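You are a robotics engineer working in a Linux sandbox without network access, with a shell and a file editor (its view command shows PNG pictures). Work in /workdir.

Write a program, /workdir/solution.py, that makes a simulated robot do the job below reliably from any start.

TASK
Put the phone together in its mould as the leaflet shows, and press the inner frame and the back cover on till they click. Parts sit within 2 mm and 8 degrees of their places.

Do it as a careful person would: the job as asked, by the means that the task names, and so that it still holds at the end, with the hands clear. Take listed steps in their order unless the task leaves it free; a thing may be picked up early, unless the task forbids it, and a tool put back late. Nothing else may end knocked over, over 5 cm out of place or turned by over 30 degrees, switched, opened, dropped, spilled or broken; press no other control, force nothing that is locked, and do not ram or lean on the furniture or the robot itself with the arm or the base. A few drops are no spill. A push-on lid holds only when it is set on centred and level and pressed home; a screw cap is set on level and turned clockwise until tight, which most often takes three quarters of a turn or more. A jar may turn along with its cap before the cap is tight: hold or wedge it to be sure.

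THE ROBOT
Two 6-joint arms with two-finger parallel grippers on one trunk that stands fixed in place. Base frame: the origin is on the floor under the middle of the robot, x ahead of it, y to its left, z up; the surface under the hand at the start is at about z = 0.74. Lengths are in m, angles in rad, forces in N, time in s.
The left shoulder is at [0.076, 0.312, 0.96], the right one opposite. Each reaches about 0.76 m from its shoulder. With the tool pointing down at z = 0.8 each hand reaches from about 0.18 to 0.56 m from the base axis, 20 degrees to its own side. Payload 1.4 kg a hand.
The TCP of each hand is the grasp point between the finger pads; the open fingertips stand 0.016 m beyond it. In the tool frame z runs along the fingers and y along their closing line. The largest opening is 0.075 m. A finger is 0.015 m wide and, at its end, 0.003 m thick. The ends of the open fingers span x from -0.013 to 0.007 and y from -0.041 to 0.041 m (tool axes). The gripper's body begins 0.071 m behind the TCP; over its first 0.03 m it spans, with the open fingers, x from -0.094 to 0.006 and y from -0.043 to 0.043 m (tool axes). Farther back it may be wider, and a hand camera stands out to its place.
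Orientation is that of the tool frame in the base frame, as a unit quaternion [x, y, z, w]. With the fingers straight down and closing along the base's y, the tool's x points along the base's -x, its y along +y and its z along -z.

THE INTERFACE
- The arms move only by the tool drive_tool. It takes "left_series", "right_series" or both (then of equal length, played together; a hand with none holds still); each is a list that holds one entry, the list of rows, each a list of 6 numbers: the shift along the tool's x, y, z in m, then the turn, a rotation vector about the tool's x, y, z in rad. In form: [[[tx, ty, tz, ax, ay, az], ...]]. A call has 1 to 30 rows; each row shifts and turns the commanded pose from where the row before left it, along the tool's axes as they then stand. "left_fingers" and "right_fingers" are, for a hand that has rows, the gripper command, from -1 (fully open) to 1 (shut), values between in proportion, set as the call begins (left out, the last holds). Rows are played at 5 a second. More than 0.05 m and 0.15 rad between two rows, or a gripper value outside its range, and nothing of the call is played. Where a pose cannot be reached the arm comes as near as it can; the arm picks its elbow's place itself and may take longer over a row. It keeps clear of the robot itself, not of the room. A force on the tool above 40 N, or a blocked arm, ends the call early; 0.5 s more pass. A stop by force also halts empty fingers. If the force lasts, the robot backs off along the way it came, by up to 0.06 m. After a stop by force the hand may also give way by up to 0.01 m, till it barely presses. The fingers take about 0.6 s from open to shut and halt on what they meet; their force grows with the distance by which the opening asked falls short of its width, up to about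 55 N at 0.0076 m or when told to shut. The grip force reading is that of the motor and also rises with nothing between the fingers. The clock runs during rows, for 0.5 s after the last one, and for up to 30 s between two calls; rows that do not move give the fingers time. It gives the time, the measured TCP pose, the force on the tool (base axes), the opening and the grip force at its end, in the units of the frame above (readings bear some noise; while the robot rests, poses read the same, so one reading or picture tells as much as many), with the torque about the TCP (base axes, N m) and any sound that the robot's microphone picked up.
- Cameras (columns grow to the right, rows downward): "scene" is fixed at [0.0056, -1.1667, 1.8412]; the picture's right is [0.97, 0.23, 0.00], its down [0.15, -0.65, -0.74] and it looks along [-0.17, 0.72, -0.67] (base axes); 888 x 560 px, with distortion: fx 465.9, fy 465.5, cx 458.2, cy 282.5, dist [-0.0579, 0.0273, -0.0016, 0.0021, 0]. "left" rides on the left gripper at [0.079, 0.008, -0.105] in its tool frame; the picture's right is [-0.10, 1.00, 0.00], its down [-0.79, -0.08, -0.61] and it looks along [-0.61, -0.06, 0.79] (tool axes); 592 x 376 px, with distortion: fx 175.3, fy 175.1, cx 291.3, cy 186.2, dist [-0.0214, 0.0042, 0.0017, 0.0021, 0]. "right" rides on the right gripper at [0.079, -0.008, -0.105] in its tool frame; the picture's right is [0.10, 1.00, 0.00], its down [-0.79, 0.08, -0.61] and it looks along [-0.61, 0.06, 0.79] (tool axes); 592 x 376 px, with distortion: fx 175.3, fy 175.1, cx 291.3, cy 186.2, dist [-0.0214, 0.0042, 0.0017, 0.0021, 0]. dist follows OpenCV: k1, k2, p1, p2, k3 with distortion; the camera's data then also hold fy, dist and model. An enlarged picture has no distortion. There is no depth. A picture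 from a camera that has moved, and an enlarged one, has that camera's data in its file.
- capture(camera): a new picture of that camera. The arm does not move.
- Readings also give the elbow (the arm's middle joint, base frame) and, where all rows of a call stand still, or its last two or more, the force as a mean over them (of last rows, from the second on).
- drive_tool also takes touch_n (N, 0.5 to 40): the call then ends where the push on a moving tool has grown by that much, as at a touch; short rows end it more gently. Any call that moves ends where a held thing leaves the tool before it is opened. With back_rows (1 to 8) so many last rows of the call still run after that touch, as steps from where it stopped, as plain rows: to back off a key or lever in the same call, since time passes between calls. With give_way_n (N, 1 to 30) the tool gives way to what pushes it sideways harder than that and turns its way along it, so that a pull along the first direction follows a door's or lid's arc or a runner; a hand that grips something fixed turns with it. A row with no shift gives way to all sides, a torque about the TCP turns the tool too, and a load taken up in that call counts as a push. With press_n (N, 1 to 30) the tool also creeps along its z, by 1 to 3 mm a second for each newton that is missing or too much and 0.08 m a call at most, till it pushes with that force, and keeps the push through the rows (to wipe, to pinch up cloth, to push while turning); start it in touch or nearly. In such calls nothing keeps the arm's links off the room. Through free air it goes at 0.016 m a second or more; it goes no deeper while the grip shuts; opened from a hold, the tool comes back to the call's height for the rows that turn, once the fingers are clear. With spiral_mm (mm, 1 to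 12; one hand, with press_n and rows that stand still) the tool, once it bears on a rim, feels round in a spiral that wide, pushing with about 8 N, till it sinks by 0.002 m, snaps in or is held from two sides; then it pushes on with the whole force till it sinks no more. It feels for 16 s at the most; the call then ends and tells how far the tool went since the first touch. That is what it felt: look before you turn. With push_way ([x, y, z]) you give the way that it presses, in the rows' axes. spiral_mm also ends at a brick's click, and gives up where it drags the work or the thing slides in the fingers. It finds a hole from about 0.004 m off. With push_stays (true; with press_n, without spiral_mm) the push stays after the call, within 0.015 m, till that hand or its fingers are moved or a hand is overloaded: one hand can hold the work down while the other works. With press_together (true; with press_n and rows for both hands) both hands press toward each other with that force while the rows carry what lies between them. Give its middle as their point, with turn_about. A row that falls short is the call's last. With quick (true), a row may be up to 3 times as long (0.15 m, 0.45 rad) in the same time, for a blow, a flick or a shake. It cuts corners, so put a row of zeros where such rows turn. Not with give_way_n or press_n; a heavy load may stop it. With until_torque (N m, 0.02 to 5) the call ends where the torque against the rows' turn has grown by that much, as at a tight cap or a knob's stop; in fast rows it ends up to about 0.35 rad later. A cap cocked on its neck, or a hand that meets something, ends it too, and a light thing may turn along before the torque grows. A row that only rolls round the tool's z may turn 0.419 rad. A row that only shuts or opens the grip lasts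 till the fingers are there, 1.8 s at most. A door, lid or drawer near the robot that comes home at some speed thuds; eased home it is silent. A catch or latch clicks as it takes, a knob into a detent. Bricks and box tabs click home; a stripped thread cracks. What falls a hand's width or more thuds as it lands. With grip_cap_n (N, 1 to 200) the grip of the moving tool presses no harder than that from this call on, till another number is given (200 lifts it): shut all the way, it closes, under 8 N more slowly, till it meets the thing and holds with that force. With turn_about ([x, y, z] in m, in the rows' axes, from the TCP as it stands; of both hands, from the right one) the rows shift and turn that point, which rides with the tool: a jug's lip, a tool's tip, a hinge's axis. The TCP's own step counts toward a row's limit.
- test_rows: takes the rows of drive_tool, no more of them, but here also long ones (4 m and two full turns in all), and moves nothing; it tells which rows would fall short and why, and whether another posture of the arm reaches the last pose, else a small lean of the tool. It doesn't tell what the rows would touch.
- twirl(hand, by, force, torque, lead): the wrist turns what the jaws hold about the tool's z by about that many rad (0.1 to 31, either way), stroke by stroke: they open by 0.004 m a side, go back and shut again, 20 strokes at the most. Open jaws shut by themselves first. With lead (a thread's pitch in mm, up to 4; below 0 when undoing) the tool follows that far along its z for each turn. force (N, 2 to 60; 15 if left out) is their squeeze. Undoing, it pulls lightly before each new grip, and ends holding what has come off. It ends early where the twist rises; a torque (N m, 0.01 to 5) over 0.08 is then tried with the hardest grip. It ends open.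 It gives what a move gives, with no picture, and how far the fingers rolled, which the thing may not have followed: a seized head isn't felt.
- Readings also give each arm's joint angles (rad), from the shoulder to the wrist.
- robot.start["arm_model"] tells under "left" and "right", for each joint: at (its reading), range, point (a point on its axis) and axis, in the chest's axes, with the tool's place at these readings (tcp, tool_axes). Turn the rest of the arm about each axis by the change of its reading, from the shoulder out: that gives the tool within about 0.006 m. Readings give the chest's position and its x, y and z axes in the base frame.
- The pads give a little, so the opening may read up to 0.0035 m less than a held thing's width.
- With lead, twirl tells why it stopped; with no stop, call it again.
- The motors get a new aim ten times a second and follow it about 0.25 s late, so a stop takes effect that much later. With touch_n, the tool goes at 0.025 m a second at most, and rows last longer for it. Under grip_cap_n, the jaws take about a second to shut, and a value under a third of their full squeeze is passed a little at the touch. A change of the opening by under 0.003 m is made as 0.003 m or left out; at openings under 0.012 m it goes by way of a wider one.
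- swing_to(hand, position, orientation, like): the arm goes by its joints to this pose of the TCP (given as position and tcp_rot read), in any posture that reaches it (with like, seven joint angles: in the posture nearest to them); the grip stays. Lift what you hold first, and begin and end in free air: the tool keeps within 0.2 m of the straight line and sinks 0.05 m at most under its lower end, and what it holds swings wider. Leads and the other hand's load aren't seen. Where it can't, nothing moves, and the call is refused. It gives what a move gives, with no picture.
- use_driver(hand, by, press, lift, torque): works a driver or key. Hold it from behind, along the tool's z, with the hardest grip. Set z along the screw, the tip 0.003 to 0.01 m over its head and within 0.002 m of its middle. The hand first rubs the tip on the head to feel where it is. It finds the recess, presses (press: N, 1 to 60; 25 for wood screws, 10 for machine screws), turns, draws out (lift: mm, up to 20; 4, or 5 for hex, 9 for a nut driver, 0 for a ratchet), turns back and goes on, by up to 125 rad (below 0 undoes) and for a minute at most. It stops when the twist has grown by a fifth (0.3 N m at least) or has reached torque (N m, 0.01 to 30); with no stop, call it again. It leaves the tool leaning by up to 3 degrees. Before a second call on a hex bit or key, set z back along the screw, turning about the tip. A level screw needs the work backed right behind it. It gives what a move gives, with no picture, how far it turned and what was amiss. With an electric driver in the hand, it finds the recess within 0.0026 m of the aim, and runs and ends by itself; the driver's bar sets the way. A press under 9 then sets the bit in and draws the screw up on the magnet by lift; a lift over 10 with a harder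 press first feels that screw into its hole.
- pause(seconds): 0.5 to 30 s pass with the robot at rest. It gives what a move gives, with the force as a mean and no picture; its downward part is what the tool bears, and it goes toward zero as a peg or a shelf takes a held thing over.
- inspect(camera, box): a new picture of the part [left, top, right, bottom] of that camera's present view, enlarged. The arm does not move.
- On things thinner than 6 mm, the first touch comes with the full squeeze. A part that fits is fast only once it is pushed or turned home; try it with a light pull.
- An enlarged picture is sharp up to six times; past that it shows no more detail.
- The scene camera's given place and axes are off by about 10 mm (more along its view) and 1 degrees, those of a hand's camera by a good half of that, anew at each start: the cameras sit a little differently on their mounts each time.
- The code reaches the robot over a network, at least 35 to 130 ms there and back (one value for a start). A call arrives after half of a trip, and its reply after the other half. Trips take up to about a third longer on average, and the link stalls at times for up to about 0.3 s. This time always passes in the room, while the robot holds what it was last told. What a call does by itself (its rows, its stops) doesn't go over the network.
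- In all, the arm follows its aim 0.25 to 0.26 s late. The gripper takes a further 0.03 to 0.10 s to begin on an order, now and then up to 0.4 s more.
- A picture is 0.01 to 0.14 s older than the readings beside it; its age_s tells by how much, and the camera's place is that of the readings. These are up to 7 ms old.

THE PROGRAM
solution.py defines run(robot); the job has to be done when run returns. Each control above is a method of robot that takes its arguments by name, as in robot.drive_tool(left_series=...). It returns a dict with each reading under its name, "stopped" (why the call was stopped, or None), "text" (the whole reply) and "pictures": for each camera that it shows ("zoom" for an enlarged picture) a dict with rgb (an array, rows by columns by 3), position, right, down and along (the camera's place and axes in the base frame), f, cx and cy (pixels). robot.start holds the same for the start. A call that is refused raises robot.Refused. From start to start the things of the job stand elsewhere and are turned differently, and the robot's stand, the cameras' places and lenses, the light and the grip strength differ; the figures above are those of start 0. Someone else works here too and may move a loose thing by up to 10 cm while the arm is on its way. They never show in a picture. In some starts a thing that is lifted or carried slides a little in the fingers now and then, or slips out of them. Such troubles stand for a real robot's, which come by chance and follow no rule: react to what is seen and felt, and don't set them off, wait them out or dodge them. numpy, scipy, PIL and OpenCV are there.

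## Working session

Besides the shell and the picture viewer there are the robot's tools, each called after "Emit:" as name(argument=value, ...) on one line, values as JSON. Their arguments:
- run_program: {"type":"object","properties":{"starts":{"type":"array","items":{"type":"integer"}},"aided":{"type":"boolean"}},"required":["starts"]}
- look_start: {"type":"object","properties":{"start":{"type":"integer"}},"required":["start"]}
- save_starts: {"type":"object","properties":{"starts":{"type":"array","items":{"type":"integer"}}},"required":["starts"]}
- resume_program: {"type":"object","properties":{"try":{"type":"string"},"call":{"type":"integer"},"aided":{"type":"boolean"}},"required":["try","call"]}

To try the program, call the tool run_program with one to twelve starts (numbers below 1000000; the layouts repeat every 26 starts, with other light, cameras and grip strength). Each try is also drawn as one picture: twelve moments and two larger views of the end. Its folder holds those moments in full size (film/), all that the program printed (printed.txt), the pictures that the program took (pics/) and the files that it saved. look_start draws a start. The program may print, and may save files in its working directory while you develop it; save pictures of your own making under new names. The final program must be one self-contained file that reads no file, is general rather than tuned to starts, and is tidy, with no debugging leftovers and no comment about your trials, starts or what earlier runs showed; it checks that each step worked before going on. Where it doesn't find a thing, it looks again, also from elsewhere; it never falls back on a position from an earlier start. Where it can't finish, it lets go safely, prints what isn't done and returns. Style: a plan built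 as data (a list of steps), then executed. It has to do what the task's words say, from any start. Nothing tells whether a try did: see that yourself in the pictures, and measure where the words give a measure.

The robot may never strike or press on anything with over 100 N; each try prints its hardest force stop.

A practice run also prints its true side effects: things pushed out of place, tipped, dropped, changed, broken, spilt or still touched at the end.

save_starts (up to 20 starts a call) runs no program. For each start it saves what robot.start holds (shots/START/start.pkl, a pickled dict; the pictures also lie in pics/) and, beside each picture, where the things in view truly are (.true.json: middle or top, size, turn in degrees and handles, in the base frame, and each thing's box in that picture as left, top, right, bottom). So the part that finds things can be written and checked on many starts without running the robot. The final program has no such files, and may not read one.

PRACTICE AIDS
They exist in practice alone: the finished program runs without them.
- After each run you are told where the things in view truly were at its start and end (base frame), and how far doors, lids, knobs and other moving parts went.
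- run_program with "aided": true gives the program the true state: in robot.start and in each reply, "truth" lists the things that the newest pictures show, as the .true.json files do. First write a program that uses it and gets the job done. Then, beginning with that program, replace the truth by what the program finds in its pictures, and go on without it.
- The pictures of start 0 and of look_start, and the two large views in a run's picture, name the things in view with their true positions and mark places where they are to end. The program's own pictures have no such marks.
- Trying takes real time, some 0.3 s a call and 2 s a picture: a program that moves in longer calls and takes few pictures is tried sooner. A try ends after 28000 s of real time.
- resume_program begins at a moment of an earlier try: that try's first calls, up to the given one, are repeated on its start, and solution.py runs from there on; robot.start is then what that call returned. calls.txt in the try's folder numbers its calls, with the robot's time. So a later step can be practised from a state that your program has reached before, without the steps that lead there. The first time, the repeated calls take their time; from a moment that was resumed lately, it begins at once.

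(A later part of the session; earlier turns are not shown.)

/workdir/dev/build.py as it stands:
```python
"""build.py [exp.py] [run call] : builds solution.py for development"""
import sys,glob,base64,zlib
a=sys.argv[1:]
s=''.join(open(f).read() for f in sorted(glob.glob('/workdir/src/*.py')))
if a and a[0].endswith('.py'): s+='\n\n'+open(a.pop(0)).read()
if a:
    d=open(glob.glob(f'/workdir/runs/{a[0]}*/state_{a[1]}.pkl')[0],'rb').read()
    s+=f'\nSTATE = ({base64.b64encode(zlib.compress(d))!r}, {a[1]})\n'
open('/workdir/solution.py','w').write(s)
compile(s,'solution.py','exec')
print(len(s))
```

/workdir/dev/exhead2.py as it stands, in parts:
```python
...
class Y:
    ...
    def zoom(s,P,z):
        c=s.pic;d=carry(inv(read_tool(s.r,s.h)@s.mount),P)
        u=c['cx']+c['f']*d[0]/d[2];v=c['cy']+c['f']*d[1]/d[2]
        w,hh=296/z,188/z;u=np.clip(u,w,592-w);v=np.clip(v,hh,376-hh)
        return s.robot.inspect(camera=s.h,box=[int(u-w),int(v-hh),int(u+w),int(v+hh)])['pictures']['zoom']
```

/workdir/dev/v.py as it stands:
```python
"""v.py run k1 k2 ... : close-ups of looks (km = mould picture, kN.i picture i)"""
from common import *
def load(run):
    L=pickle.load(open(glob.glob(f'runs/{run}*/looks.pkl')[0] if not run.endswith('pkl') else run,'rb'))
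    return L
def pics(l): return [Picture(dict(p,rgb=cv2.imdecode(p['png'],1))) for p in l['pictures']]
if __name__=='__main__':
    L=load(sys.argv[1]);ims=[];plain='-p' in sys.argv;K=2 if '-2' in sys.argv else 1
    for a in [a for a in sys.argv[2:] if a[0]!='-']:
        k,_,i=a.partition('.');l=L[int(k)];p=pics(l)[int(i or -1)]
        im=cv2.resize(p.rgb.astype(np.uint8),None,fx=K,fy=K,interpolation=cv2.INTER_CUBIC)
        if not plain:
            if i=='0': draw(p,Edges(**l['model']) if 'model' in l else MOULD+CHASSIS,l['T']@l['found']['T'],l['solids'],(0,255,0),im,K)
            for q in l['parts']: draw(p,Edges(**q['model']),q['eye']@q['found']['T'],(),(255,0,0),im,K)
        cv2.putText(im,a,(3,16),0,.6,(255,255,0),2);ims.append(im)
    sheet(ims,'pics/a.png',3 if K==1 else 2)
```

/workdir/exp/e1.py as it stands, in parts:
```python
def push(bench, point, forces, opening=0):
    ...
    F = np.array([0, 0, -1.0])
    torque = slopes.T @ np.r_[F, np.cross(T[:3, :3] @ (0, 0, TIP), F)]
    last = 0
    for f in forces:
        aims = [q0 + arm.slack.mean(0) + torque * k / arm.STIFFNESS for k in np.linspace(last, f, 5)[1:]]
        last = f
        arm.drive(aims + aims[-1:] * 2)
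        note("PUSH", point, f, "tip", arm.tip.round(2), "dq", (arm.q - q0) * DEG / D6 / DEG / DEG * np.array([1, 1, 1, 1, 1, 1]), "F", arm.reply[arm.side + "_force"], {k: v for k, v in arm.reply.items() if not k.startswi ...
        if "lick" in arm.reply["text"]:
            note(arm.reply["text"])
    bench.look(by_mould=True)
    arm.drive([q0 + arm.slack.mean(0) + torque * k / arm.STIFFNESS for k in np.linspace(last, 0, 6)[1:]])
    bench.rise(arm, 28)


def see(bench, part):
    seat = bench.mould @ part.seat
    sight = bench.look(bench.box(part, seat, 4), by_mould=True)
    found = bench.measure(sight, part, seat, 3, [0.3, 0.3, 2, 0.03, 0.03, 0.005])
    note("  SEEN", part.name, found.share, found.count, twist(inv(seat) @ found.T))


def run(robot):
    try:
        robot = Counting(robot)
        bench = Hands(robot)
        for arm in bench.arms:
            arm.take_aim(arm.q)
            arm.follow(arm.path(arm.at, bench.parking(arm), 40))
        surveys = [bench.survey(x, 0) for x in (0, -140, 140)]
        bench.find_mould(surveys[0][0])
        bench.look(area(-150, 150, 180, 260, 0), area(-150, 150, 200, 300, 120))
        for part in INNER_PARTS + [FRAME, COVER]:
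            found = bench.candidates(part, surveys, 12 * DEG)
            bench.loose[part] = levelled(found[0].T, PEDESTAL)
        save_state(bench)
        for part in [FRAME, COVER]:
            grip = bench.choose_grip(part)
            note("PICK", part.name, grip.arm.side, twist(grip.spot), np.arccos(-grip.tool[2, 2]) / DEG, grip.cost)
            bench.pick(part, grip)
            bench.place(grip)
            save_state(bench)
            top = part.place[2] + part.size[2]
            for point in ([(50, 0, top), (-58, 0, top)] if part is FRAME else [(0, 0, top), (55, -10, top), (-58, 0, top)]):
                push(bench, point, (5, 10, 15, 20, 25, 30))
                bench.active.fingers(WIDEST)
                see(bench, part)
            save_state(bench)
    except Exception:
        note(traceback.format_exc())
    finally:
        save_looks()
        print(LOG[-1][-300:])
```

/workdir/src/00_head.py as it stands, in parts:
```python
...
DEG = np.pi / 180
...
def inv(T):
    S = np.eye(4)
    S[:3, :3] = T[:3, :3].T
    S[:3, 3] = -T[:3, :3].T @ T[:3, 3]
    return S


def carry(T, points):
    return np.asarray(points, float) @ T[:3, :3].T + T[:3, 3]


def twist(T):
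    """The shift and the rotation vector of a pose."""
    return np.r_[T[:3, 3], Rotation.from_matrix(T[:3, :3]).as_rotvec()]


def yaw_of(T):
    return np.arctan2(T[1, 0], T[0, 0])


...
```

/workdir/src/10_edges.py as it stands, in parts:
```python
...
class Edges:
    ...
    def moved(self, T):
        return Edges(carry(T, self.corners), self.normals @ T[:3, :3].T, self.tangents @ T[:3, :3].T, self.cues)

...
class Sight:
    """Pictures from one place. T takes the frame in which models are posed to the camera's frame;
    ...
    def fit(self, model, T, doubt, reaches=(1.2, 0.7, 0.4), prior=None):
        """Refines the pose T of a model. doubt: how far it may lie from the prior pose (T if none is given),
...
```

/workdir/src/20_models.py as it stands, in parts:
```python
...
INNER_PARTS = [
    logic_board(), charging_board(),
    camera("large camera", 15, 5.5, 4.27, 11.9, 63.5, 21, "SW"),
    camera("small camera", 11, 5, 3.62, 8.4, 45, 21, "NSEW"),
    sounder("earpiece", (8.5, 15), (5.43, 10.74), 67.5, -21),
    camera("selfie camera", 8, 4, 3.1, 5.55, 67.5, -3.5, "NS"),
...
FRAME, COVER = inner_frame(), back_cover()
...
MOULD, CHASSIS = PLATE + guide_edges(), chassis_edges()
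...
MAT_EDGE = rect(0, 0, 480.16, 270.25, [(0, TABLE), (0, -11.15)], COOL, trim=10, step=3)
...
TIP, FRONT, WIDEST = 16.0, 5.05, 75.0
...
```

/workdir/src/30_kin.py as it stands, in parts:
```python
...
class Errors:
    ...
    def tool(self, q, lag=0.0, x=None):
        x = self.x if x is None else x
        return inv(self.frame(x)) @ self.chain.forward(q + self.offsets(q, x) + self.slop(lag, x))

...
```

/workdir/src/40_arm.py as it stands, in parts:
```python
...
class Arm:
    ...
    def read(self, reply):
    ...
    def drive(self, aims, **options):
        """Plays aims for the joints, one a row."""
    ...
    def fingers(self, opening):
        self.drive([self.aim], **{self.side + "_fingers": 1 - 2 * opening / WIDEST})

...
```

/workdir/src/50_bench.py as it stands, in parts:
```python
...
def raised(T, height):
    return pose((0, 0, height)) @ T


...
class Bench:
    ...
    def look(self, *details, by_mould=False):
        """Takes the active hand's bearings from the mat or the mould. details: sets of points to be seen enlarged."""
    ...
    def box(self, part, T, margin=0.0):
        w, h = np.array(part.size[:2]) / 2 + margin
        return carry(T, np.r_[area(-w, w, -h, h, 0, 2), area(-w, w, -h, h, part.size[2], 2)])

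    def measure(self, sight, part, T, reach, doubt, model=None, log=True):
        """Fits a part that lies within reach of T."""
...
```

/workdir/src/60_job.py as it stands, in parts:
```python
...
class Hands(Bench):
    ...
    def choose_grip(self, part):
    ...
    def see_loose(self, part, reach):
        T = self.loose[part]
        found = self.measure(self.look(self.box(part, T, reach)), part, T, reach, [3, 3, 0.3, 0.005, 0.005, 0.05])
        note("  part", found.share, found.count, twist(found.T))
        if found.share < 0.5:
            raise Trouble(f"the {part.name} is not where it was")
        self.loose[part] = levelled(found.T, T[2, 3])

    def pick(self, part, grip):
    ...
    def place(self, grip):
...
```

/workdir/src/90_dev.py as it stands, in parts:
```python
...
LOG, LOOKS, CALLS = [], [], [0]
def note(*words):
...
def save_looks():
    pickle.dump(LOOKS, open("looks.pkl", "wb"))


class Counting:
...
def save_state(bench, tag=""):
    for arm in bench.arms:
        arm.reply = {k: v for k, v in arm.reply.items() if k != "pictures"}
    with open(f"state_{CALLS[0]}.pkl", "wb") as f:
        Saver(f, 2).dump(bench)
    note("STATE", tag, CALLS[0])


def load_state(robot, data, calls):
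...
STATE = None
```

View /workdir/pics/a.png

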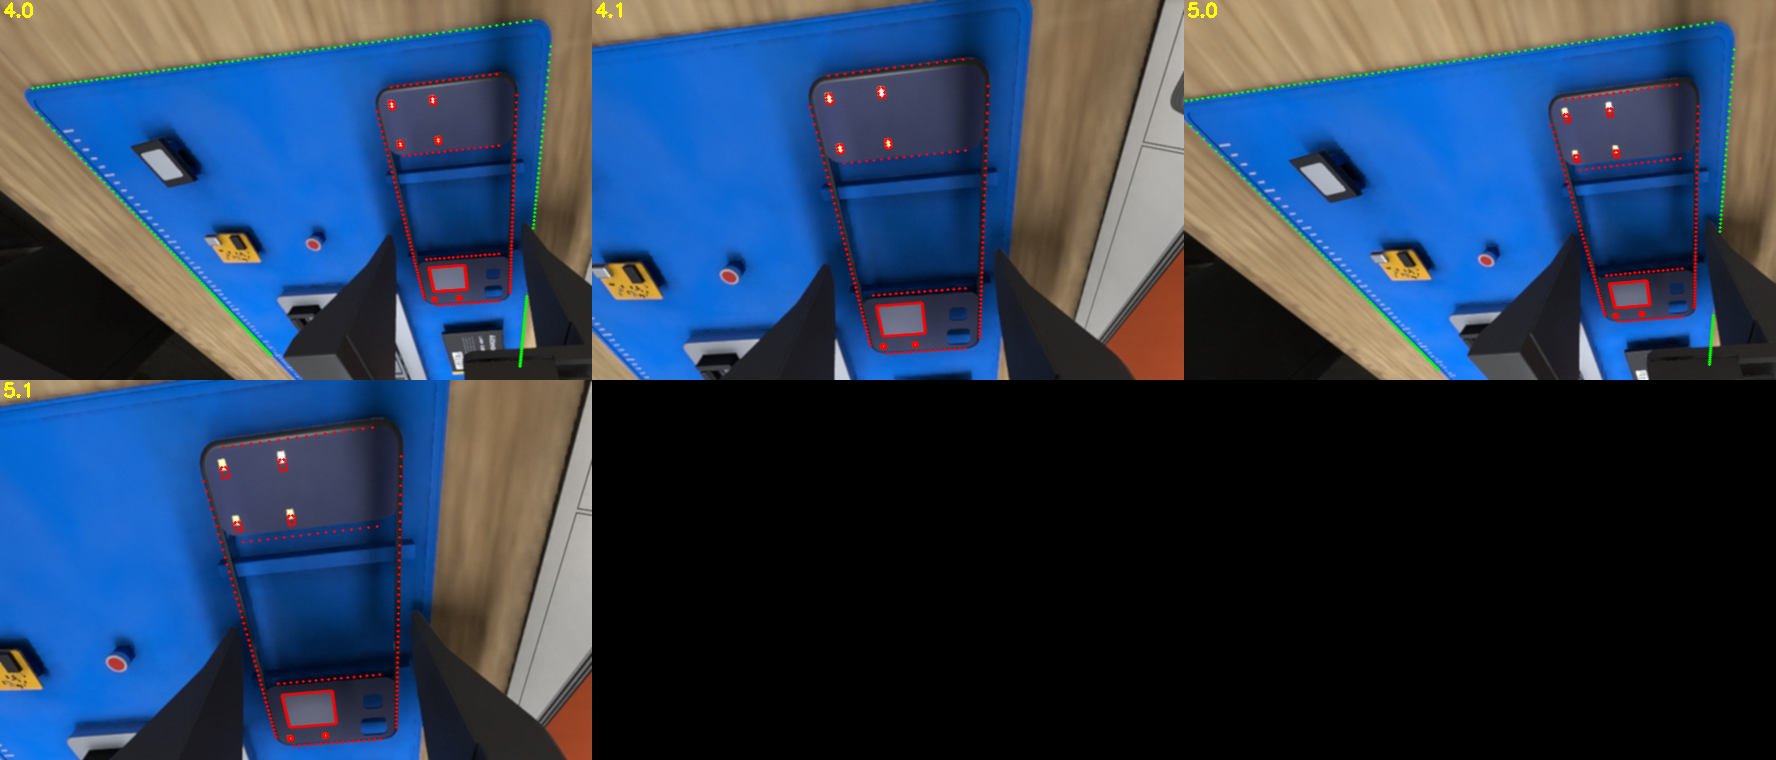

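```bash
cd /workdir && cat dev/refine.py && cat > dev/h1.py <<'EOF'
from v import *
PARTS={p.name:p for p in INNER_PARTS+[FRAME,COVER]}
for run in sys.argv[1:]:
    L=load(run)
    for k,l in enumerate(L):
        if l['by_mould'] or l['mould'] is None: continue
        S=Sight(pics(l),l['T']@l['found']['T'],l['solids'])
        mod=(MOULD).moved(l['mould'])
        loose=[20,20,20,.1,.1,.1]
        a=S.fit(MAT_EDGE,np.eye(4),loose,(1,.8,.8))
        b=S.fit(mod,np.eye(4),loose,(2,1.2,.7,.5,.4))
        tip=carry(l['tool'],(0,0,TIP))
        def d(f):
            J=np.c_[np.eye(3),-np.cross(np.eye(3),tip).T*-1]
            J=np.c_[np.eye(3),np.array([np.cross(e,tip) for e in np.eye(3)]).T]
            return carry(inv(f.T),tip)-tip,np.sqrt(np.diag(J@f.doubt@J.T))
        print(k,l['side'][0],tip.round(0),'yaw %4.0f'%(yaw_of(l['tool'])/DEG),'| mat',a.count,*d(a),'| mould',b.count,*d(b))
EOF
python3 dev/h1.py 015_start8 017_start8
```

```text
from common import *
def refine(make,p0,sig,groups,reaches,verbose=True):
    """groups: dict(T,doubt,views=[(sight,arg)]); make(p,arg)->Edges with constant count; T in the sights' frame"""
    names=list(p0);p=np.array([p0[k] for k in names],float);pp=p.copy();sg=np.array([sig.get(k,2.0) for k in names]);n=len(p)
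    for g in groups: g.setdefault('prior',g['T'].copy())
    mk=lambda p,a:make(dict(zip(names,p)),a)
    for reach in reaches:
        A=[];b=[];sc=[];own=[]
        for gi,g in enumerate(groups):
            for S,arg in g['views']:
                T=S.T@g['T'];eye=inv(T)[:3,3]
                m=mk(p,arg);P=m.seen_from(eye);free=~hidden(carry(T,P),np.zeros(3),S.solids)
                dP=np.array([(mk(p+1e-3*e,arg).seen_from(eye)-P)/1e-3 for e in np.eye(n)]).clip(-100,100)
                for pic in sorted(S.pictures,key=lambda q:-q.f):
                    ins=free&pic.shows(carry(T,P),4)
                    if not ins.any(): continue
                    free&=~ins
                    pr=Probe(pic,P[ins],m[ins],T,reach)
                    off,ok=pr.matches();Sl=pr.slopes;J=np.zeros((len(off),n+6*len(groups)))
                    J[:,:n]=np.einsum('pnc,nc->np',dP[:,ins],Sl[:,:3]);J[:,n+6*gi:n+6*gi+6]=Sl
                    A.append(J[ok]);b.append(off[ok]);sc.append(pr.scale[ok]);own.append(ok)
        A=np.concatenate(A);b=np.concatenate(b);sc=np.concatenate(sc)
        K=1/np.r_[sg,np.concatenate([g['doubt'] for g in groups])]**2
        st=np.r_[p-pp,np.concatenate([twist(inv(g['prior'])@g['T']) for g in groups])];x=np.zeros(len(K))
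        for w in (reach,reach/2,reach/3,reach/4):
            W=1/(1+((b-A@x)/np.maximum(w*sc,.5))**2)**2/np.hypot(.3,.05*sc)**2
            N=A.T@(A*W[:,None])+np.diag(K);x=np.linalg.solve(N,A.T@(W*b)-K*st)
        p+=x[:n]
        for gi,g in enumerate(groups): g['T']=g['T']@pose(x[n+6*gi:n+6*gi+3],x[n+6*gi+3:n+6*gi+6])
    sd=np.sqrt(np.diag(np.linalg.inv(N)))
    if verbose: print(' '.join(f'{k}={v:.2f}({s*100:.0f})' for k,v,s in zip(names,p,sd)),'| med miss mm %.3f'%np.median(abs(b-A@x)/sc),'clear %.2f'%np.concatenate(own).mean())
    return dict(zip(names,p))
3 r [159. -77.  18.] yaw  -87 | mat 238 [-3.72 -0.57  5.77] [0.7  0.13 1.07] | mould 205 [-0.29  0.23  0.27] [0.3  0.43 0.75]
4 r [156. -77.   6.] yaw  -86 | mat 213 [ 3.27  0.65 -5.05] [1.2  0.25 1.81] | mould 195 [-0.21  0.13  0.46] [0.35 0.5  0.77]
5 r [155. -76.  -1.] yaw  -87 | mat 209 [ 2.46  0.54 -3.85] [1.09 0.23 1.61] | mould 195 [-0.33  0.15  0.37] [0.37 0.5  0.72]
6 r [155. -76.  -1.] yaw  -87 | mat 209 [ 3.24  0.69 -5.  ] [1.15 0.24 1.73] | mould 206 [-0.42  0.06  0.66] [0.33 0.46 0.66]
7 r [155. -76.  26.] yaw  -87 | mat 278 [-2.28 -0.23  3.55] [0.61 0.09 0.9 ] | mould 227 [0.02 0.26 0.22] [0.22 0.38 0.7 ]
16 l [-149.  -75.   18.] yaw  176 | mat 133 [0.15 3.74 3.98] [0.19 4.35 4.57] | mould 52 [-1.12 -0.6  -3.63] [0.74 0.58 6.11]
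17 l [-146.  -77.    3.] yaw  175 | mat 144 [-0.27 -3.8  -5.1 ] [0.26 2.2  2.88] | mould 106 [0.81 0.94 0.26] [0.38 0.51 0.91]
18 l [-148.  -76.   -3.] yaw  176 | mat 212 [-0.13  0.11 -0.37] [0.22 2.79 3.44] | mould 97 [0.71 1.44 1.4 ] [0.44 0.58 0.96]
19 l [-148.  -76.   -2.] yaw  176 | mat 208 [-0.02  0.01 -0.26] [0.21 2.81 3.45] | mould 97 [0.94 1.19 1.69] [0.44 0.54 0.95]
20 l [-148.  -76.   -1.] yaw  176 | mat 211 [-0.07  0.28  0.03] [0.2  2.51 3.19] | mould 108 [0.88 1.39 1.76] [0.4  0.55 0.92]
21 l [-148.  -76.   26.] yaw  176 | mat 260 [-0.05  0.38  0.4 ] [0.18 2.84 3.23] | mould 131 [ 1.3   1.34 -0.13] [0.38 0.62 0.91]
31 r [141. -16.  18.] yaw    6 | mat 245 [ 0.03 -0.18 -0.01] [0.07 1.25 0.09] | mould 39 [-0.5   0.73 -1.04] [0.71 0.63 0.97]
32 r [141. -16.   6.] yaw    7 | mat 241 [ 0.01 -0.1  -0.01] [0.06 1.14 0.09] | mould 29 [-0.48  1.45 -1.04] [0.88 2.1  3.62]
33 r [142. -15.  -1.] yaw    7 | mat 239 [ 0.   -0.02  0.  ] [0.06 1.07 0.07] | mould 23 [-0.82  0.78 -1.48] [1.17 3.35 3.61]
34 r [142. -15.  -1.] yaw    7 | mat 243 [0.   0.07 0.  ] [0.06 1.03 0.07] | mould 27 [2.3  0.1  1.99] [11.6   3.13 14.25]
35 r [142. -16.  25.] yaw    7 | mat 257 [0.01 0.13 0.01] [0.07 1.17 0.1 ] | mould 63 [ 0.36  1.49 -2.33] [0.75 0.58 1.85]
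44 r [198. -16.  17.] yaw  -93 | mat 166 [ 0.02 -0.2  -0.11] [ 4.12 16.98 16.03] | mould 192 [-0.39 -0.21  0.28] [0.25 0.37 0.51]
45 r [200. -16.   6.] yaw  -92 | mat 140 [-0.09 -0.16  0.16] [ 3.91 17.14 15.85] | mould 190 [-0.43 -0.62  0.32] [0.26 0.42 0.52]
46 r [200. -14.  -1.] yaw  -92 | mat 113 [-0.12 -0.16  0.32] [ 3.86 17.3  15.53] | mould 176 [-0.52 -0.09  0.19] [0.28 0.47 0.55]
47 r [200. -15.  -1.] yaw  -92 | mat 128 [-0.39 -0.11  1.06] [ 3.97 17.26 15.59] | mould 174 [-0.42 -0.05 -0.08] [0.28 0.47 0.56]
48 r [200. -14.  -1.] yaw  -92 | mat 110 [-0.11 -0.08  0.29] [ 3.9  17.28 15.56] | mould 177 [-0.43 -0.28 -0.  ] [0.28 0.46 0.54]
49 r [200. -15.  27.] yaw  -92 | mat 166 [ 0.11  0.   -0.28] [ 3.51 17.07 16.09] | mould 204 [-0.43 -0.64  1.08] [0.25 0.21 0.39]
58 r [ 206. -101.   16.] yaw   -4 | mat 223 [0.62 0.92 1.83] [0.47 0.72 1.47] | mould 51 [3.69 1.11 3.44] [6.77 7.02 8.2 ]
59 r [ 206. -100.    6.] yaw   -4 | mat 220 [0.47 0.67 1.37] [0.51 0.7  1.48] | mould 42 [ 7.4  -0.27  3.7 ] [8.66 9.12 9.53]
60 r [ 207. -100.   -1.] yaw   -5 | mat 191 [0.18 0.26 0.47] [0.55 0.67 1.59] | mould 28 [7.77 1.01 4.72] [10.18 10.96 11.04]
61 r [ 207. -100.   -1.] yaw   -5 | mat 197 [0.41 0.53 1.08] [0.41 0.52 1.2 ] | mould 56 [6.06 4.17 2.31] [2.92 2.32 2.81]
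62 r [ 207. -100.   27.] yaw   -5 | mat 223 [0.24 0.41 0.76] [0.43 0.71 1.36] | mould 79 [3.16 2.6  0.44] [2.16 1.89 2.4 ]
68 r [203. -63.  17.] yaw  -89 | mat 201 [-0.45  0.23  2.27] [0.2  0.06 0.85] | mould 268 [-0.4   1.58 -0.64] [0.25 0.29 0.46]
69 r [205. -61.   6.] yaw  -88 | mat 165 [  2.05   0.35 -11.98] [0.21 0.06 1.19] | mould 254 [-0.27  1.43  0.18] [0.3  0.32 0.47]
70 r [206. -60.  -0.] yaw  -87 | mat 146 [ 1.4   0.28 -8.53] [0.27 0.08 1.58] | mould 241 [-0.04  1.3   0.13] [0.35 0.35 0.5 ]
71 r [205. -62.  -1.] yaw  -87 | mat 146 [ 1.44  0.34 -8.6 ] [0.29 0.1  1.64] | mould 246 [-0.05  1.24  0.2 ] [0.34 0.35 0.49]
72 r [205. -62.  -1.] yaw  -87 | mat 152 [ 1.4   0.34 -8.44] [0.29 0.09 1.64] | mould 246 [0.02 1.27 0.02] [0.34 0.35 0.49]
73 r [205. -63.  27.] yaw  -88 | mat 225 [-0.27  0.18  1.48] [0.2  0.08 0.96] | mould 266 [-0.31  1.61 -0.84] [0.25 0.28 0.49]
79 l [-140.  -16.   19.] yaw  -90 | mat 188 [ 1.79 -0.65  1.26] [0.4  0.13 0.46] | mould 265 [ 1.67 -0.36  0.98] [0.1  0.15 0.4 ]
80 l [-142.  -18.    7.] yaw  -90 | mat 148 [2.06 0.06 1.77] [0.54 0.12 0.59] | mould 273 [1.3  0.07 0.57] [0.12 0.15 0.35]
81 l [-142.  -17.   -1.] yaw  -90 | mat 138 [1.32 0.22 0.85] [0.69 0.15 0.8 ] | mould 270 [1.17 0.3  0.05] [0.13 0.15 0.33]
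82 l [-142.  -18.   -1.] yaw  -90 | mat 145 [0.68 0.3  0.51] [0.64 0.14 0.74] | mould 270 [ 0.76  0.44 -0.04] [0.13 0.15 0.33]
83 l [-142.  -19.   26.] yaw  -90 | mat 202 [-0.25 -0.12 -0.33] [0.32 0.12 0.37] | mould 271 [ 0.46  0.24 -0.27] [0.09 0.15 0.41]
89 l [-200.  -74.   17.] yaw -175 | mat 216 [-0.3   0.83  0.8 ] [0.28 0.74 0.93] | mould 41 [10.3  -0.11 -6.84] [3.48 1.63 6.23]
90 l [-201.  -76.    6.] yaw -175 | mat 208 [-0.24  0.76  0.6 ] [0.31 0.72 0.99] | mould 25 [10.14  0.3  -5.96] [5.39 3.98 7.45]
91 l [-203.  -76.   -2.] yaw -174 | mat 199 [-0.72  1.48  2.21] [0.32 0.67 0.97] | mould 11 [0.73 0.85 1.7 ] [17.77  8.18 17.55]
92 l [-201.  -77.   -1.] yaw -175 | mat 207 [-0.6   1.29  1.95] [0.33 0.74 1.09] | mould 10 [0.93 0.08 1.42] [17.61  8.08 17.71]
93 l [-201.  -76.   -1.] yaw -175 | mat 213 [-0.47  1.07  1.53] [0.27 0.63 0.91] | mould 8 [1.51 0.28 0.86] [ 8.17  8.26 11.89]
94 l [-202.  -77.   28.] yaw -175 | mat 221 [-0.38  1.04  1.25] [0.23 0.65 0.81] | mould 46 [ 3.3  -2.55  2.95] [1.22 1.44 4.5 ]
105 l [ 2. 86. 20.] yaw -177 | mat 206 [-1.55 -0.36  0.58] [2.3  0.71 1.15] | mould 199 [-1.65  0.41  3.72] [0.13 0.13 0.55]
106 l [ 3. 88.  6.] yaw -177 | mat 196 [-2.01 -0.57  0.98] [2.64 0.69 1.18] | mould 192 [-1.47  0.66  3.98] [0.13 0.18 0.53]
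107 l [ 3. 91.  4.] yaw -177 | mat 189 [-1.03 -0.58  1.11] [2.87 0.69 1.25] | mould 182 [-0.73  0.69  4.46] [0.12 0.2  0.55]
108 l [ 2. 90. -1.] yaw -176 | mat 188 [-3.26 -0.71  1.16] [3.57 0.91 1.58] | mould 183 [-2.08  0.91  3.94] [0.13 0.21 0.52]
109 l [ 3. 90.  1.] yaw -176 | mat 183 [-5.49 -1.32  2.32] [3.91 0.88 1.52] | mould 183 [-1.18  0.15  2.25] [0.12 0.17 0.43]
110 l [ 2. 89. 27.] yaw -176 | mat 203 [-1.23 -0.82  1.23] [0.99 0.33 0.53] | mould 233 [-1.35 -0.31  3.25] [0.13 0.07 0.31]
118 l [-146.   87.   20.] yaw  180 | mat 237 [-0.25  2.03 -4.34] [0.13 0.99 2.16] | mould 93 [-0.88 -0.16  1.3 ] [1.39 0.54 1.58]
119 l [-148.   85.    4.] yaw -179 | mat 214 [-0.26  3.06 -7.42] [0.15 1.78 4.39] | mould 81 [-1.72 -0.28  1.33] [1.16 0.72 1.61]
120 l [-150.   85.   -2.] yaw  180 | mat 198 [-0.2   1.82 -4.36] [0.15 1.3  3.18] | mould 59 [-1.09  0.01  1.54] [1.77 0.98 2.41]
121 l [-149.   85.   -2.] yaw  180 | mat 199 [-0.19  1.6  -3.87] [0.15 1.23 3.02] | mould 63 [-1.44 -0.24  1.88] [1.56 0.95 2.11]
122 l [-149.   86.   -2.] yaw  180 | mat 192 [-0.23  1.88 -4.53] [0.24 1.93 4.71] | mould 61 [-1.48  0.1   1.56] [1.31 1.21 1.58]
123 l [-149.   84.   26.] yaw  180 | mat 227 [-0.21  2.63 -5.26] [0.13 1.65 3.35] | mould 98 [ 1.71 -0.07 -0.31] [1.43 0.54 1.63]
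3 r [147. -21. 149.] yaw  -69 | mat 388 [-0.13  0.12  0.14] [0.17 0.25 0.2 ] | mould 292 [-0.83  0.52 -0.54] [0.24 0.62 0.63]
4 l [-148.   83.   18.] yaw  180 | mat 224 [-0.34  3.65 -7.83] [0.14 1.49 3.28] | mould 92 [-0.84  0.97 -1.6 ] [1.5  0.62 1.9 ]
5 l [-149.   85.    4.] yaw  179 | mat 206 [-0.43  2.58 -6.05] [0.15 0.91 2.21] | mould 62 [-1.12  0.95 -1.16] [1.8  0.91 2.44]
```

```bash
cd /workdir && python3 - <<'EOF'
p='exp/e1.py';s=open(p).read()
s='''def see_loose(self, part, reach):
    T = self.loose[part]
    sight = self.look(self.box(part, T, reach))
    found = max((self.measure(sight, part, raised(T, h), r, [3, 3, 3, 0.01, 0.01, 0.05]) for r in (reach, 1) for h in (-2, 0, 2)), key=lambda f: f.count)
    note("  part", found.share, found.count, twist(found.T))
    self.loose[part] = found.T


Hands.see_loose = see_loose


'''+s
open(p,'w').write(s)
EOF
python3 dev/build.py exp/e1.py
```

```text
66665
```

Emit:
run_program(starts=[8])

```text
start 8: the program ran to its end; ended at 163 s after 131 calls; force stops 0; side effects: ph frame is still touched; picture: runs/018_start8/film.png
truly, at the start (base frame, m): green logic board middle [0.338, -0.165, 0.752], turned -87.0 degrees; yellow charging board middle [0.338, 0.125, 0.752], turned -94.0 degrees; large rear camera middle [0.398, -0.155, 0.753], turned -84.0 degrees; small rear camera middle [0.398, -0.215, 0.753], turned -92.0 degrees; tiny selfie camera middle [0.353, -0.22, 0.752], turned -87.0 degrees; earpiece middle [0.313, -0.22, 0.752], turned -94.0 degrees; loudspeaker middle [0.338, 0.185, 0.752], turned -84.0 degrees; vibration motor middle [0.398, 0.125, 0.752], turned -92.0 degrees; slim battery middle [0.501, -0.015, 0.752], turned -87.0 degrees; dark blue inner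 frame middle [0.498, 0.133, 0.752], turned -90.0 degrees; orange back cover middle [0.498, -0.163, 0.752], turned -90.0 degrees; stripped phone chassis middle [0.393, -0.015, 0.755], turned -90.0 degrees; aluminium phone mould middle [0.393, -0.015, 0.753], turned -90.0 degrees; blue parts mat middle [0.413, -0.015, 0.745], turned -90.0 degrees
truly, at the end (base frame, m): green logic board middle [0.338, -0.165, 0.752], turned -87.0 degrees; yellow charging board middle [0.338, 0.125, 0.752], turned -94.0 degrees; large rear camera middle [0.398, -0.155, 0.753], turned -84.0 degrees; small rear camera middle [0.398, -0.215, 0.753], turned -92.0 degrees; earpiece middle [0.313, -0.22, 0.752], turned -94.0 degrees; loudspeaker middle [0.338, 0.185, 0.752], turned -84.0 degrees; vibration motor middle [0.398, 0.125, 0.752], turned -92.0 degrees; slim battery middle [0.501, -0.015, 0.752], turned -87.0 degrees; dark blue inner frame middle [0.393, -0.015, 0.76], turned -90.0 degrees; orange back cover middle [0.498, -0.163, 0.752], turned -90.0 degrees; stripped phone chassis middle [0.393, -0.015, 0.755], turned -90.0 degrees; aluminium phone mould middle [0.393, -0.015, 0.753], turned -90.0 degrees; blue parts mat middle [0.413, -0.015, 0.745], turned -90.0 degrees; phone leaflet middle [0.687, 0.072, 0.873], turned -90.0 degrees; red phone middle [0.601, -0.66, 0.807], turned -90.0 degrees
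^^^^^^^^^^^^^^^^^^^^^^^^^^^^^^^^^^
  File "solution.py", line 1389, in push
    bench.look(by_mould=True)
    ~~~~~~~~~~^^^^^^^^^^^^^^^
  File "solution.py", line 1003, in look
    raise Trouble(f"the {'mould' if by_mould else 'mat'} was not made out")
<run_path>.Trouble: the mould was not made out
```

```bash
cd /workdir && sed -n '8,$p' runs/018_start8/log.txt | cut -c1-330 | head -48
```

```text
STATE  44
PICK inner frame left [-0.70 0.00 0.50 0.00 0.00 0.00] 0.00 3.00
  look4 l  t=74 c50 0.96 232 tip [-145.82   83.33   20.03] surprise [ 1.92 -0.98  1.11] sd [1.5 1.9 2.2]
  part 0.81 240 [-147.83 84.30 -1.70 0.23 -0.17 -0.07]
  look5 l  t=81 c56 0.95 216 tip [-151.49   84.52    5.53] surprise [-2.5   1.04  0.13] sd [0.6 0.8 0.7]
  part 0.82 245 [-147.72 84.11 -1.67 0.47 -0.07 -0.08]
  look6 l  t=95 c68 0.96 197 tip [-148.09   83.43   -1.96] surprise [ 0.11 -0.79 -0.6 ] sd [0.5 0.8 0.6]
  part 0.78 231 [-147.88 84.05 -1.60 0.52 -0.12 -0.11]
  look7 l  t=97 c71 0.96 198 tip [-148.78   84.06   -0.92] surprise [ 0.21  0.53 -0.12] sd [0.5 0.6 0.5]
  part 0.79 234 [-147.87 84.27 -2.03 0.36 -0.22 -0.14]
  look8 l  t=98 c74 0.96 197 tip [-148.47   84.09   -1.45] surprise [ 0.32 -0.18  0.04] sd [0.5 0.6 0.5]
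  part 0.79 236 [-147.85 84.25 -1.96 0.37 -0.11 -0.10]
  closing at [0.08 -0.16 0.01 -0.42 0.19 -0.47]
  look9 l  t=100 c77 0.98 190 tip [-148.46   83.98   -1.24] surprise [ 0.04 -0.13  0.34] sd [0.4 0.6 0.5]
  gripped 66.70 0.75 214 [0.55 -0.55 0.07 0.18 -0.42 -0.63] tips in part [-1.17 0.27 0.66 -0.51 0.57 0.13]
  look10 l  t=103 c80 0.95 204 tip [-150.14   80.54   20.27] surprise [-0.18  0.75 -0.48] sd [0.6 0.8 0.8]
  held 66.70 0.73 208 moved [0.01 -0.00 0.00 0.01 0.01 0.01] to seat [-148.79 100.48 15.11 -0.31 -0.10 -0.75]
  look11 lM t=110 c85 0.95 179 tip [ -4.46 -19.92  18.52] surprise [-2.01  0.08 -2.91] sd [1.5 1.5 1.1]
  held 66.70 0.71 203 moved [-0.10 -0.00 0.00 0.01 -0.06 0.03] to seat [-3.18 -0.06 13.34 -0.65 0.60 0.14]
  look12 lM t=112 c88 0.94 201 tip [ -3.41 -19.56   9.96] surprise [-1.13  0.   -0.65] sd [0.6 0.6 0.6]
  held 66.70 0.76 215 moved [-0.12 0.01 0.00 0.01 0.00 0.00] to seat [-2.13 0.31 4.79 -0.04 0.41 0.19]
  settled False 17.60 2.70
  look13 lM t=131 c105 0.95 203 tip [ -1.45 -19.61   8.47] surprise [0.   0.62 0.1 ] sd [0.5 0.5 0.5]
  held 66.70 0.69 195 moved [-0.17 0.00 0.00 -0.02 -0.13 0.01] to seat [-0.16 0.26 3.30 0.05 0.23 -0.03]
  RELEASE inner frame [-0.16 0.26 3.30 0.05 0.23 -0.03]
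  look14 lM t=133 c108 0.93 217 tip [ -1.78 -19.96   8.05] surprise [ 0.23 -0.93 -0.31] sd [0.5 0.4 0.5]
  RESULT 0.74 220 [-0.18 -0.34 0.95 -0.23 -0.52 0.04]
  look15 lM t=139 c113 0.88 148 tip [ 53.12 -24.88  18.62] surprise [-2.94 -2.38 -1.91] sd [1.6 1.4 1.6]
  RESULT 0.73 185 [0.81 -0.11 0.48 -0.34 -0.10 0.03]
STATE  113
  look16 lM t=142 c116 0.89 169 tip [ 52.8  -17.89  25.72] surprise [1.59 0.2  0.73] sd [0.9 0.8 1. ]
  look17 lM t=150 c122 0.93 170 tip [ 49.5  -18.49  12.17] surprise [0.4  1.86 0.45] sd [0.7 0.6 0.6]
  look18 lM t=152 c124 0.93 168 tip [ 49.03 -19.92   9.3 ] surprise [ 0.03 -0.7  -0.01] sd [0.5 0.4 0.5]
PUSH (50 0 8.50) 5 tip [ 49.53 -20.86   8.33] dq [0.07 -0.22 0.64 -0.45 -0.23 -0.09] F (-7.30 8.20 2.60) {'stopped': None, 'time_s': 153.9}
PUSH (50 0 8.50) 10 tip [ 49.81 -20.15   6.75] dq [0.00 0.94 -1.30 0.55 -0.26 0.01] F (-5.70 6.60 7.20) {'stopped': None, 'time_s': 155.8}
PUSH (50 0 8.50) 15 tip [ 49.99 -20.14   5.63] dq [-0.01 0.38 0.04 -0.47 -0.34 -0.01] F (3.60 -4.60 12.70) {'stopped': None, 'time_s': 157.6}
PUSH (50 0 8.50) 20 tip [ 50.02 -20.79   4.14] dq [0.05 0.52 0.11 -0.57 -0.35 0.05] F (-3.60 3.20 17.00) {'stopped': None, 'time_s': 159.5}
PUSH (50 0 8.50) 25 tip [ 50.24 -21.1    3.24] dq [0.05 0.50 0.35 -0.80 -0.47 0.06] F (-0.20 -0.30 21.30) {'stopped': None, 'time_s': 161.3}
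PUSH (50 0 8.50) 30 tip [ 48.94 -22.53   0.88] dq [0.06 1.01 -0.07 -0.32 -0.55 0.06] F (-0.10 -0.40 25.90) {'stopped': None, 'time_s': 163.2}
  look19 lM t=163 c131 0.40 69 tip [ 49.01 -22.39   0.94] surprise [0.07 0.13 0.06] sd [0.5 0.5 0.6]
Traceback (most recent call last):
  File "solution.py", line 1423, in run
    push(bench, point, (5, 10, 15, 20, 25, 30))
    ~~~~^^^^^^^^^^^^^^^^^^^^^^^^^^^^^^^^^^^^^^^
  File "solution.py", line 1389, in push
    bench.look(by_mould=True)
    ~~~~~~~~~~^^^^^^^^^^^^^^^
  File "solution.py", line 1003, in look
```

```bash
cd /workdir && python3 dev/v.py 018_start8 15.0 18.0 19.0 -p; tail -12 runs/018_start8/calls.txt; ls runs/018_start8/pics | tail -3
```

```text
120 148.8 s drive_tool
121 150.0 s drive_tool
122 150.2 s inspect
123 151.9 s drive_tool
124 152.0 s inspect
125 153.9 s drive_tool
126 155.8 s drive_tool
127 157.6 s drive_tool
128 159.5 s drive_tool
129 161.3 s drive_tool
130 163.2 s drive_tool
131 163.3 s inspect
145_zoom.png
154_zoom.json
154_zoom.png
```

View /workdir/pics/a.png

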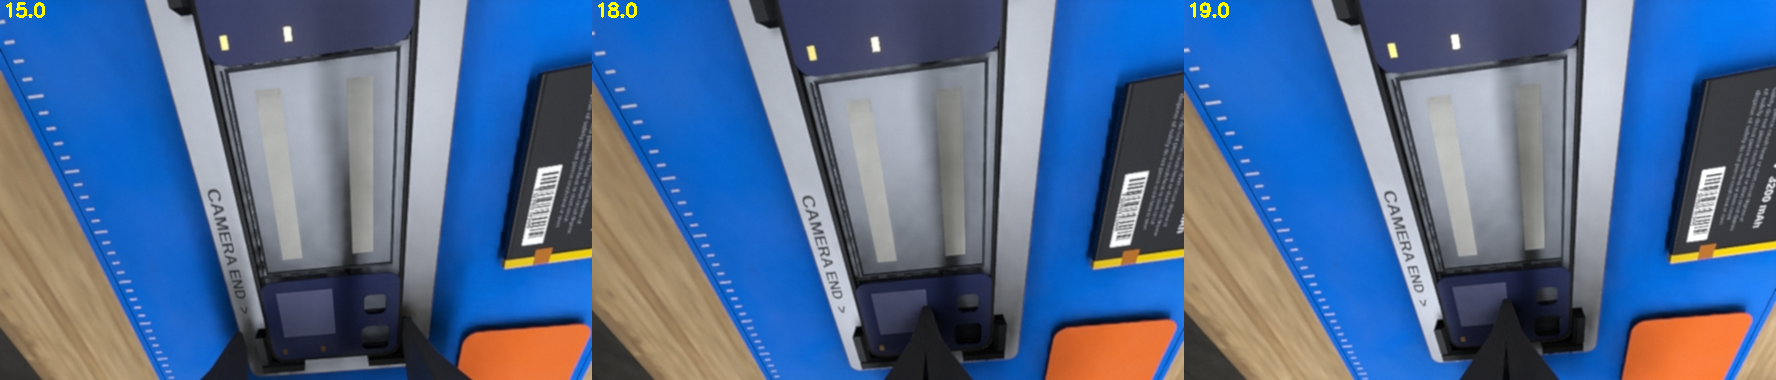

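```bash
cd /workdir && ls runs/002_start1/pics runs/004_start0/pics runs/005_start0/pics | grep png | head -60; python3 - <<'EOF'
import glob,cv2,numpy as np
fs=sorted(glob.glob('/workdir/runs/002_start1/pics/*.png'))[:24]
ims=[cv2.putText(cv2.resize(cv2.imread(f),(296,188)),f[-14:],(2,14),0,.5,(0,255,255),1) for f in fs]
while len(ims)%6: ims.append(ims[0]*0)
cv2.imwrite('/workdir/pics/a.png',np.vstack([np.hstack(ims[i:i+6]) for i in range(0,len(ims),6)]))
EOF
```

```text
000_left.png
000_right.png
000_scene.png
000_left.png
000_right.png
000_scene.png
001_zoom.png
002_zoom.png
000_left.png
000_right.png
000_scene.png
002_right.png
003_zoom.png
005_right.png
006_zoom.png
007_zoom.png
008_zoom.png
010_right.png
011_zoom.png
```

View /workdir/pics/a.png

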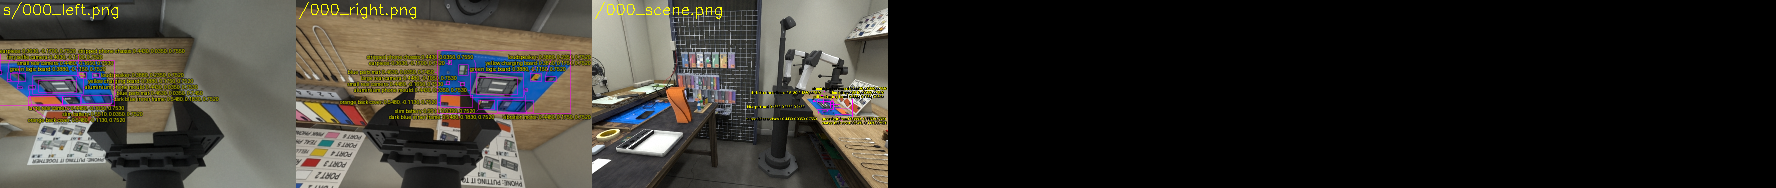

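```bash
cd /workdir && python3 - <<'EOF'
import glob,cv2,numpy as np
fs=sorted(glob.glob('/workdir/runs/004_start0/pics/*zoom.png'))+sorted(glob.glob('/workdir/runs/005_start0/pics/*zoom.png'))
ims=[cv2.putText(cv2.resize(cv2.imread(f),(592,376)),f[-29:],(2,14),0,.5,(0,255,255),1) for f in fs[:9]]
while len(ims)%3: ims.append(ims[0]*0)
cv2.imwrite('/workdir/pics/a.png',np.vstack([np.hstack(ims[i:i+3]) for i in range(0,len(ims),3)]))
EOF
```

```text
(no output)
```

View /workdir/pics/a.png

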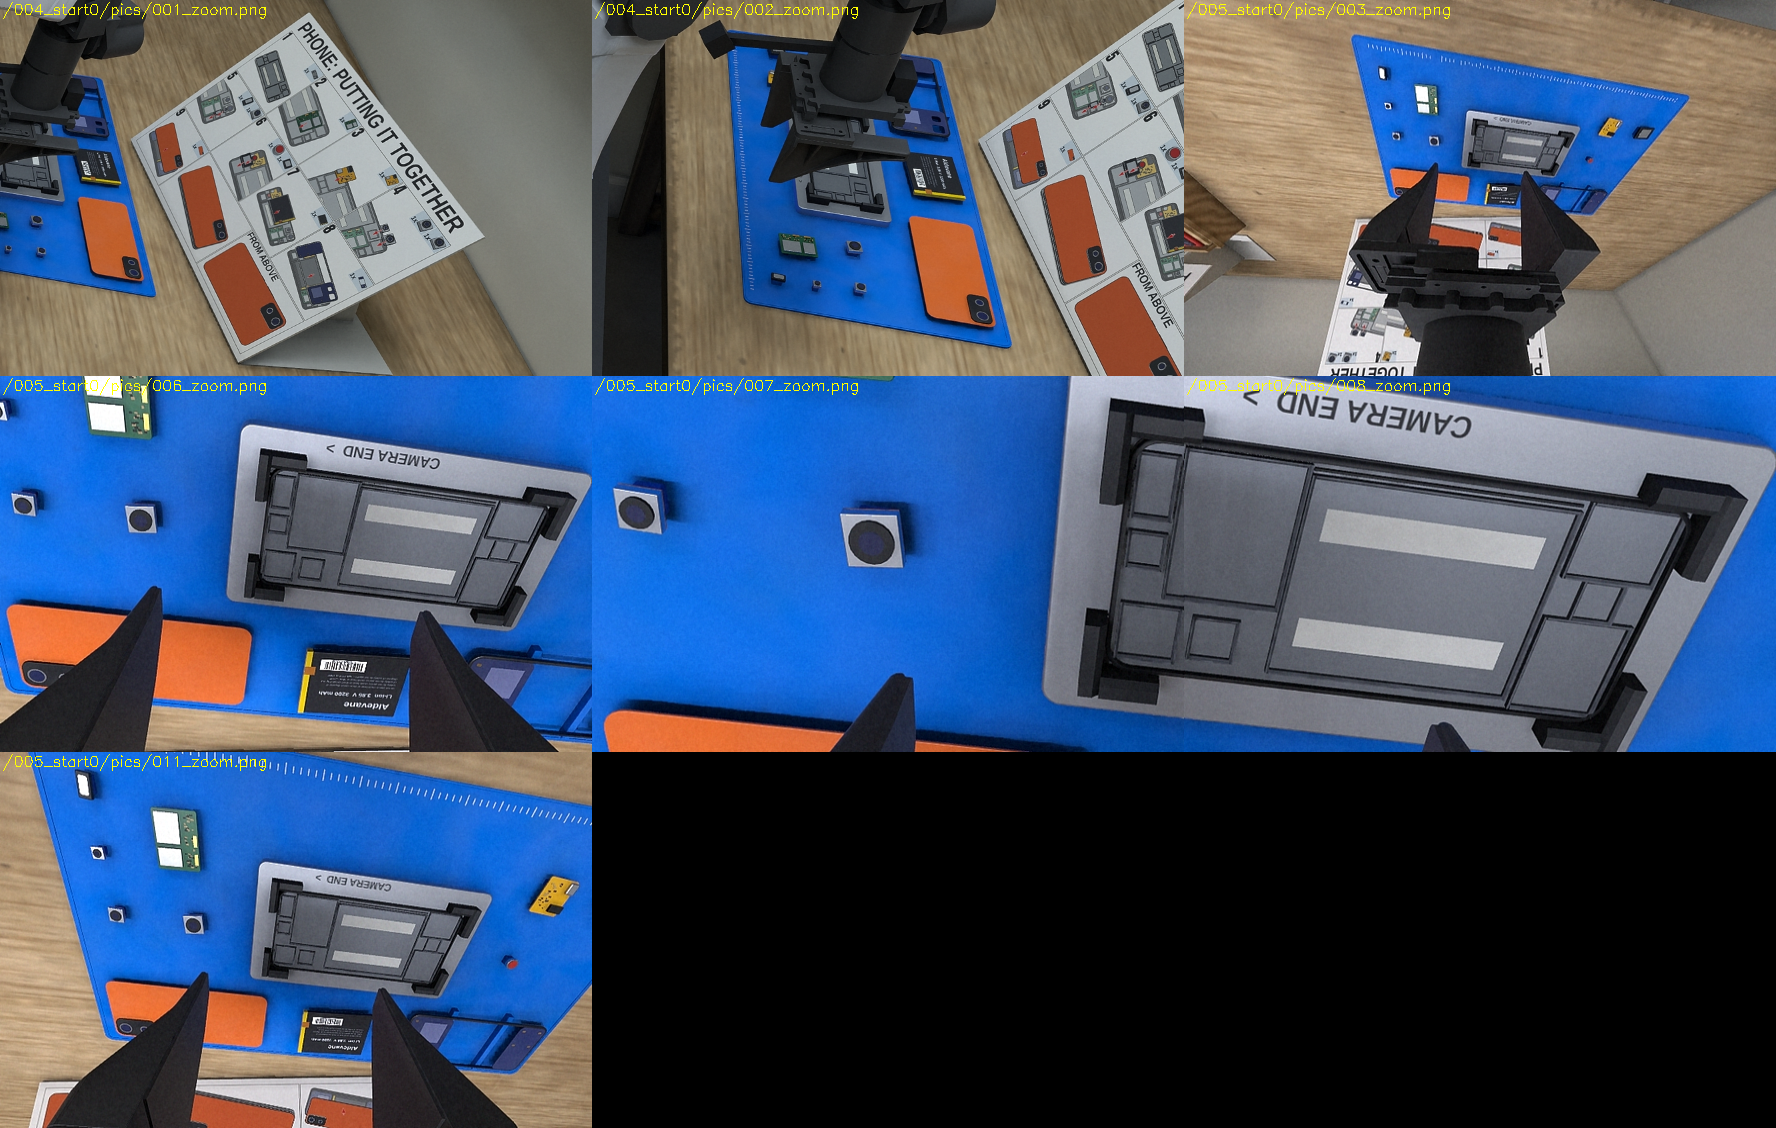

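```bash
cd /workdir && python3 - <<'EOF'
p='exp/e1.py';s=open(p).read()
s=s.replace('''    bench.look(by_mould=True)
    arm.drive([q0''','''    arm.drive([q0''')
s=s.replace('''        if "lick" in arm.reply["text"]:
            note(arm.reply["text"])''','''        note("    ", [l for l in arm.reply["text"].split("\\n") if not l.startswith(("left", "right", "chest", "time"))])''')
s=s[:s.index("def run(robot)")]+'''def run(robot):
    try:
        robot = Counting(robot)
        bench = load_state(robot, *STATE)
        part = FRAME
        top = part.place[2] + part.size[2]
        for point, opening in [((50, 0, top), 0), ((-58, 0, top), 0), ((0, 0, top), 63)]:
            push(bench, point, (8, 16, 24, 32), opening)
            bench.active.fingers(WIDEST)
            see(bench, part)
        save_state(bench)
        part = COVER
        grip = bench.choose_grip(part)
        note("PICK", part.name, grip.arm.side, twist(grip.spot), np.arccos(-grip.tool[2, 2]) / DEG, grip.cost)
        bench.pick(part, grip)
        bench.place(grip)
        save_state(bench)
        top = part.place[2] + part.size[2]
        for point in [(0, 0, top), (55, -10, top), (-58, 0, top)]:
            push(bench, point, (8, 16, 24, 32))
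            bench.active.fingers(WIDEST)
            see(bench, part)
    except Exception:
        note(traceback.format_exc())
    finally:
        save_looks()
        print(LOG[-1][-300:])
'''
open(p,'w').write(s)
EOF
python3 dev/build.py exp/e1.py 018 113
```

```text
1252644
```

Emit:
resume_program(try="018_start8", call=113)

```text
start 8: the program ran to its end; ended at 402 s after 211 calls; force stops 0; side effects: none; picture: runs/019_start8/film.png
truly, at the start (base frame, m): green logic board middle [0.338, -0.165, 0.752], turned -87.0 degrees; yellow charging board middle [0.338, 0.125, 0.752], turned -94.0 degrees; large rear camera middle [0.398, -0.155, 0.753], turned -84.0 degrees; small rear camera middle [0.398, -0.215, 0.753], turned -92.0 degrees; tiny selfie camera middle [0.353, -0.22, 0.752], turned -87.0 degrees; earpiece middle [0.313, -0.22, 0.752], turned -94.0 degrees; loudspeaker middle [0.338, 0.185, 0.752], turned -84.0 degrees; vibration motor middle [0.398, 0.125, 0.752], turned -92.0 degrees; slim battery middle [0.501, -0.015, 0.752], turned -87.0 degrees; dark blue inner frame middle [0.498, 0.133, 0.752], turned -90.0 degrees; orange back cover middle [0.498, -0.163, 0.752], turned -90.0 degrees; stripped phone chassis middle [0.393, -0.015, 0.755], turned -90.0 degrees; aluminium phone mould middle [0.393, -0.015, 0.753], turned -90.0 degrees; blue parts mat middle [0.413, -0.015, 0.745], turned -90.0 degrees
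truly, at the end (base frame, m): green logic board middle [0.338, -0.165, 0.752], turned -87.0 degrees; yellow charging board middle [0.338, 0.125, 0.752], turned -94.0 degrees; large rear camera middle [0.398, -0.155, 0.753], turned -84.0 degrees; small rear camera middle [0.398, -0.215, 0.753], turned -92.0 degrees; earpiece middle [0.313, -0.22, 0.752], turned -94.0 degrees; loudspeaker middle [0.338, 0.185, 0.752], turned -84.0 degrees; vibration motor middle [0.398, 0.125, 0.752], turned -92.0 degrees; slim battery middle [0.501, -0.015, 0.752], turned -87.0 degrees; dark blue inner frame middle [0.392, -0.015, 0.759], turned -90.0 degrees; orange back cover middle [0.392, -0.015, 0.763], turned -90.0 degrees; stripped phone chassis middle [0.392, -0.015, 0.755], turned -90.0 degrees; aluminium phone mould middle [0.393, -0.016, 0.753], turned -90.0 degrees; blue parts mat middle [0.413, -0.015, 0.745], turned -90.0 degrees; phone leaflet middle [0.687, 0.072, 0.873], turned -90.0 degrees
  SEEN back cover 0.92 134 [-0.06 -0.08 -1.17 0.07 0.19 0.07]
```

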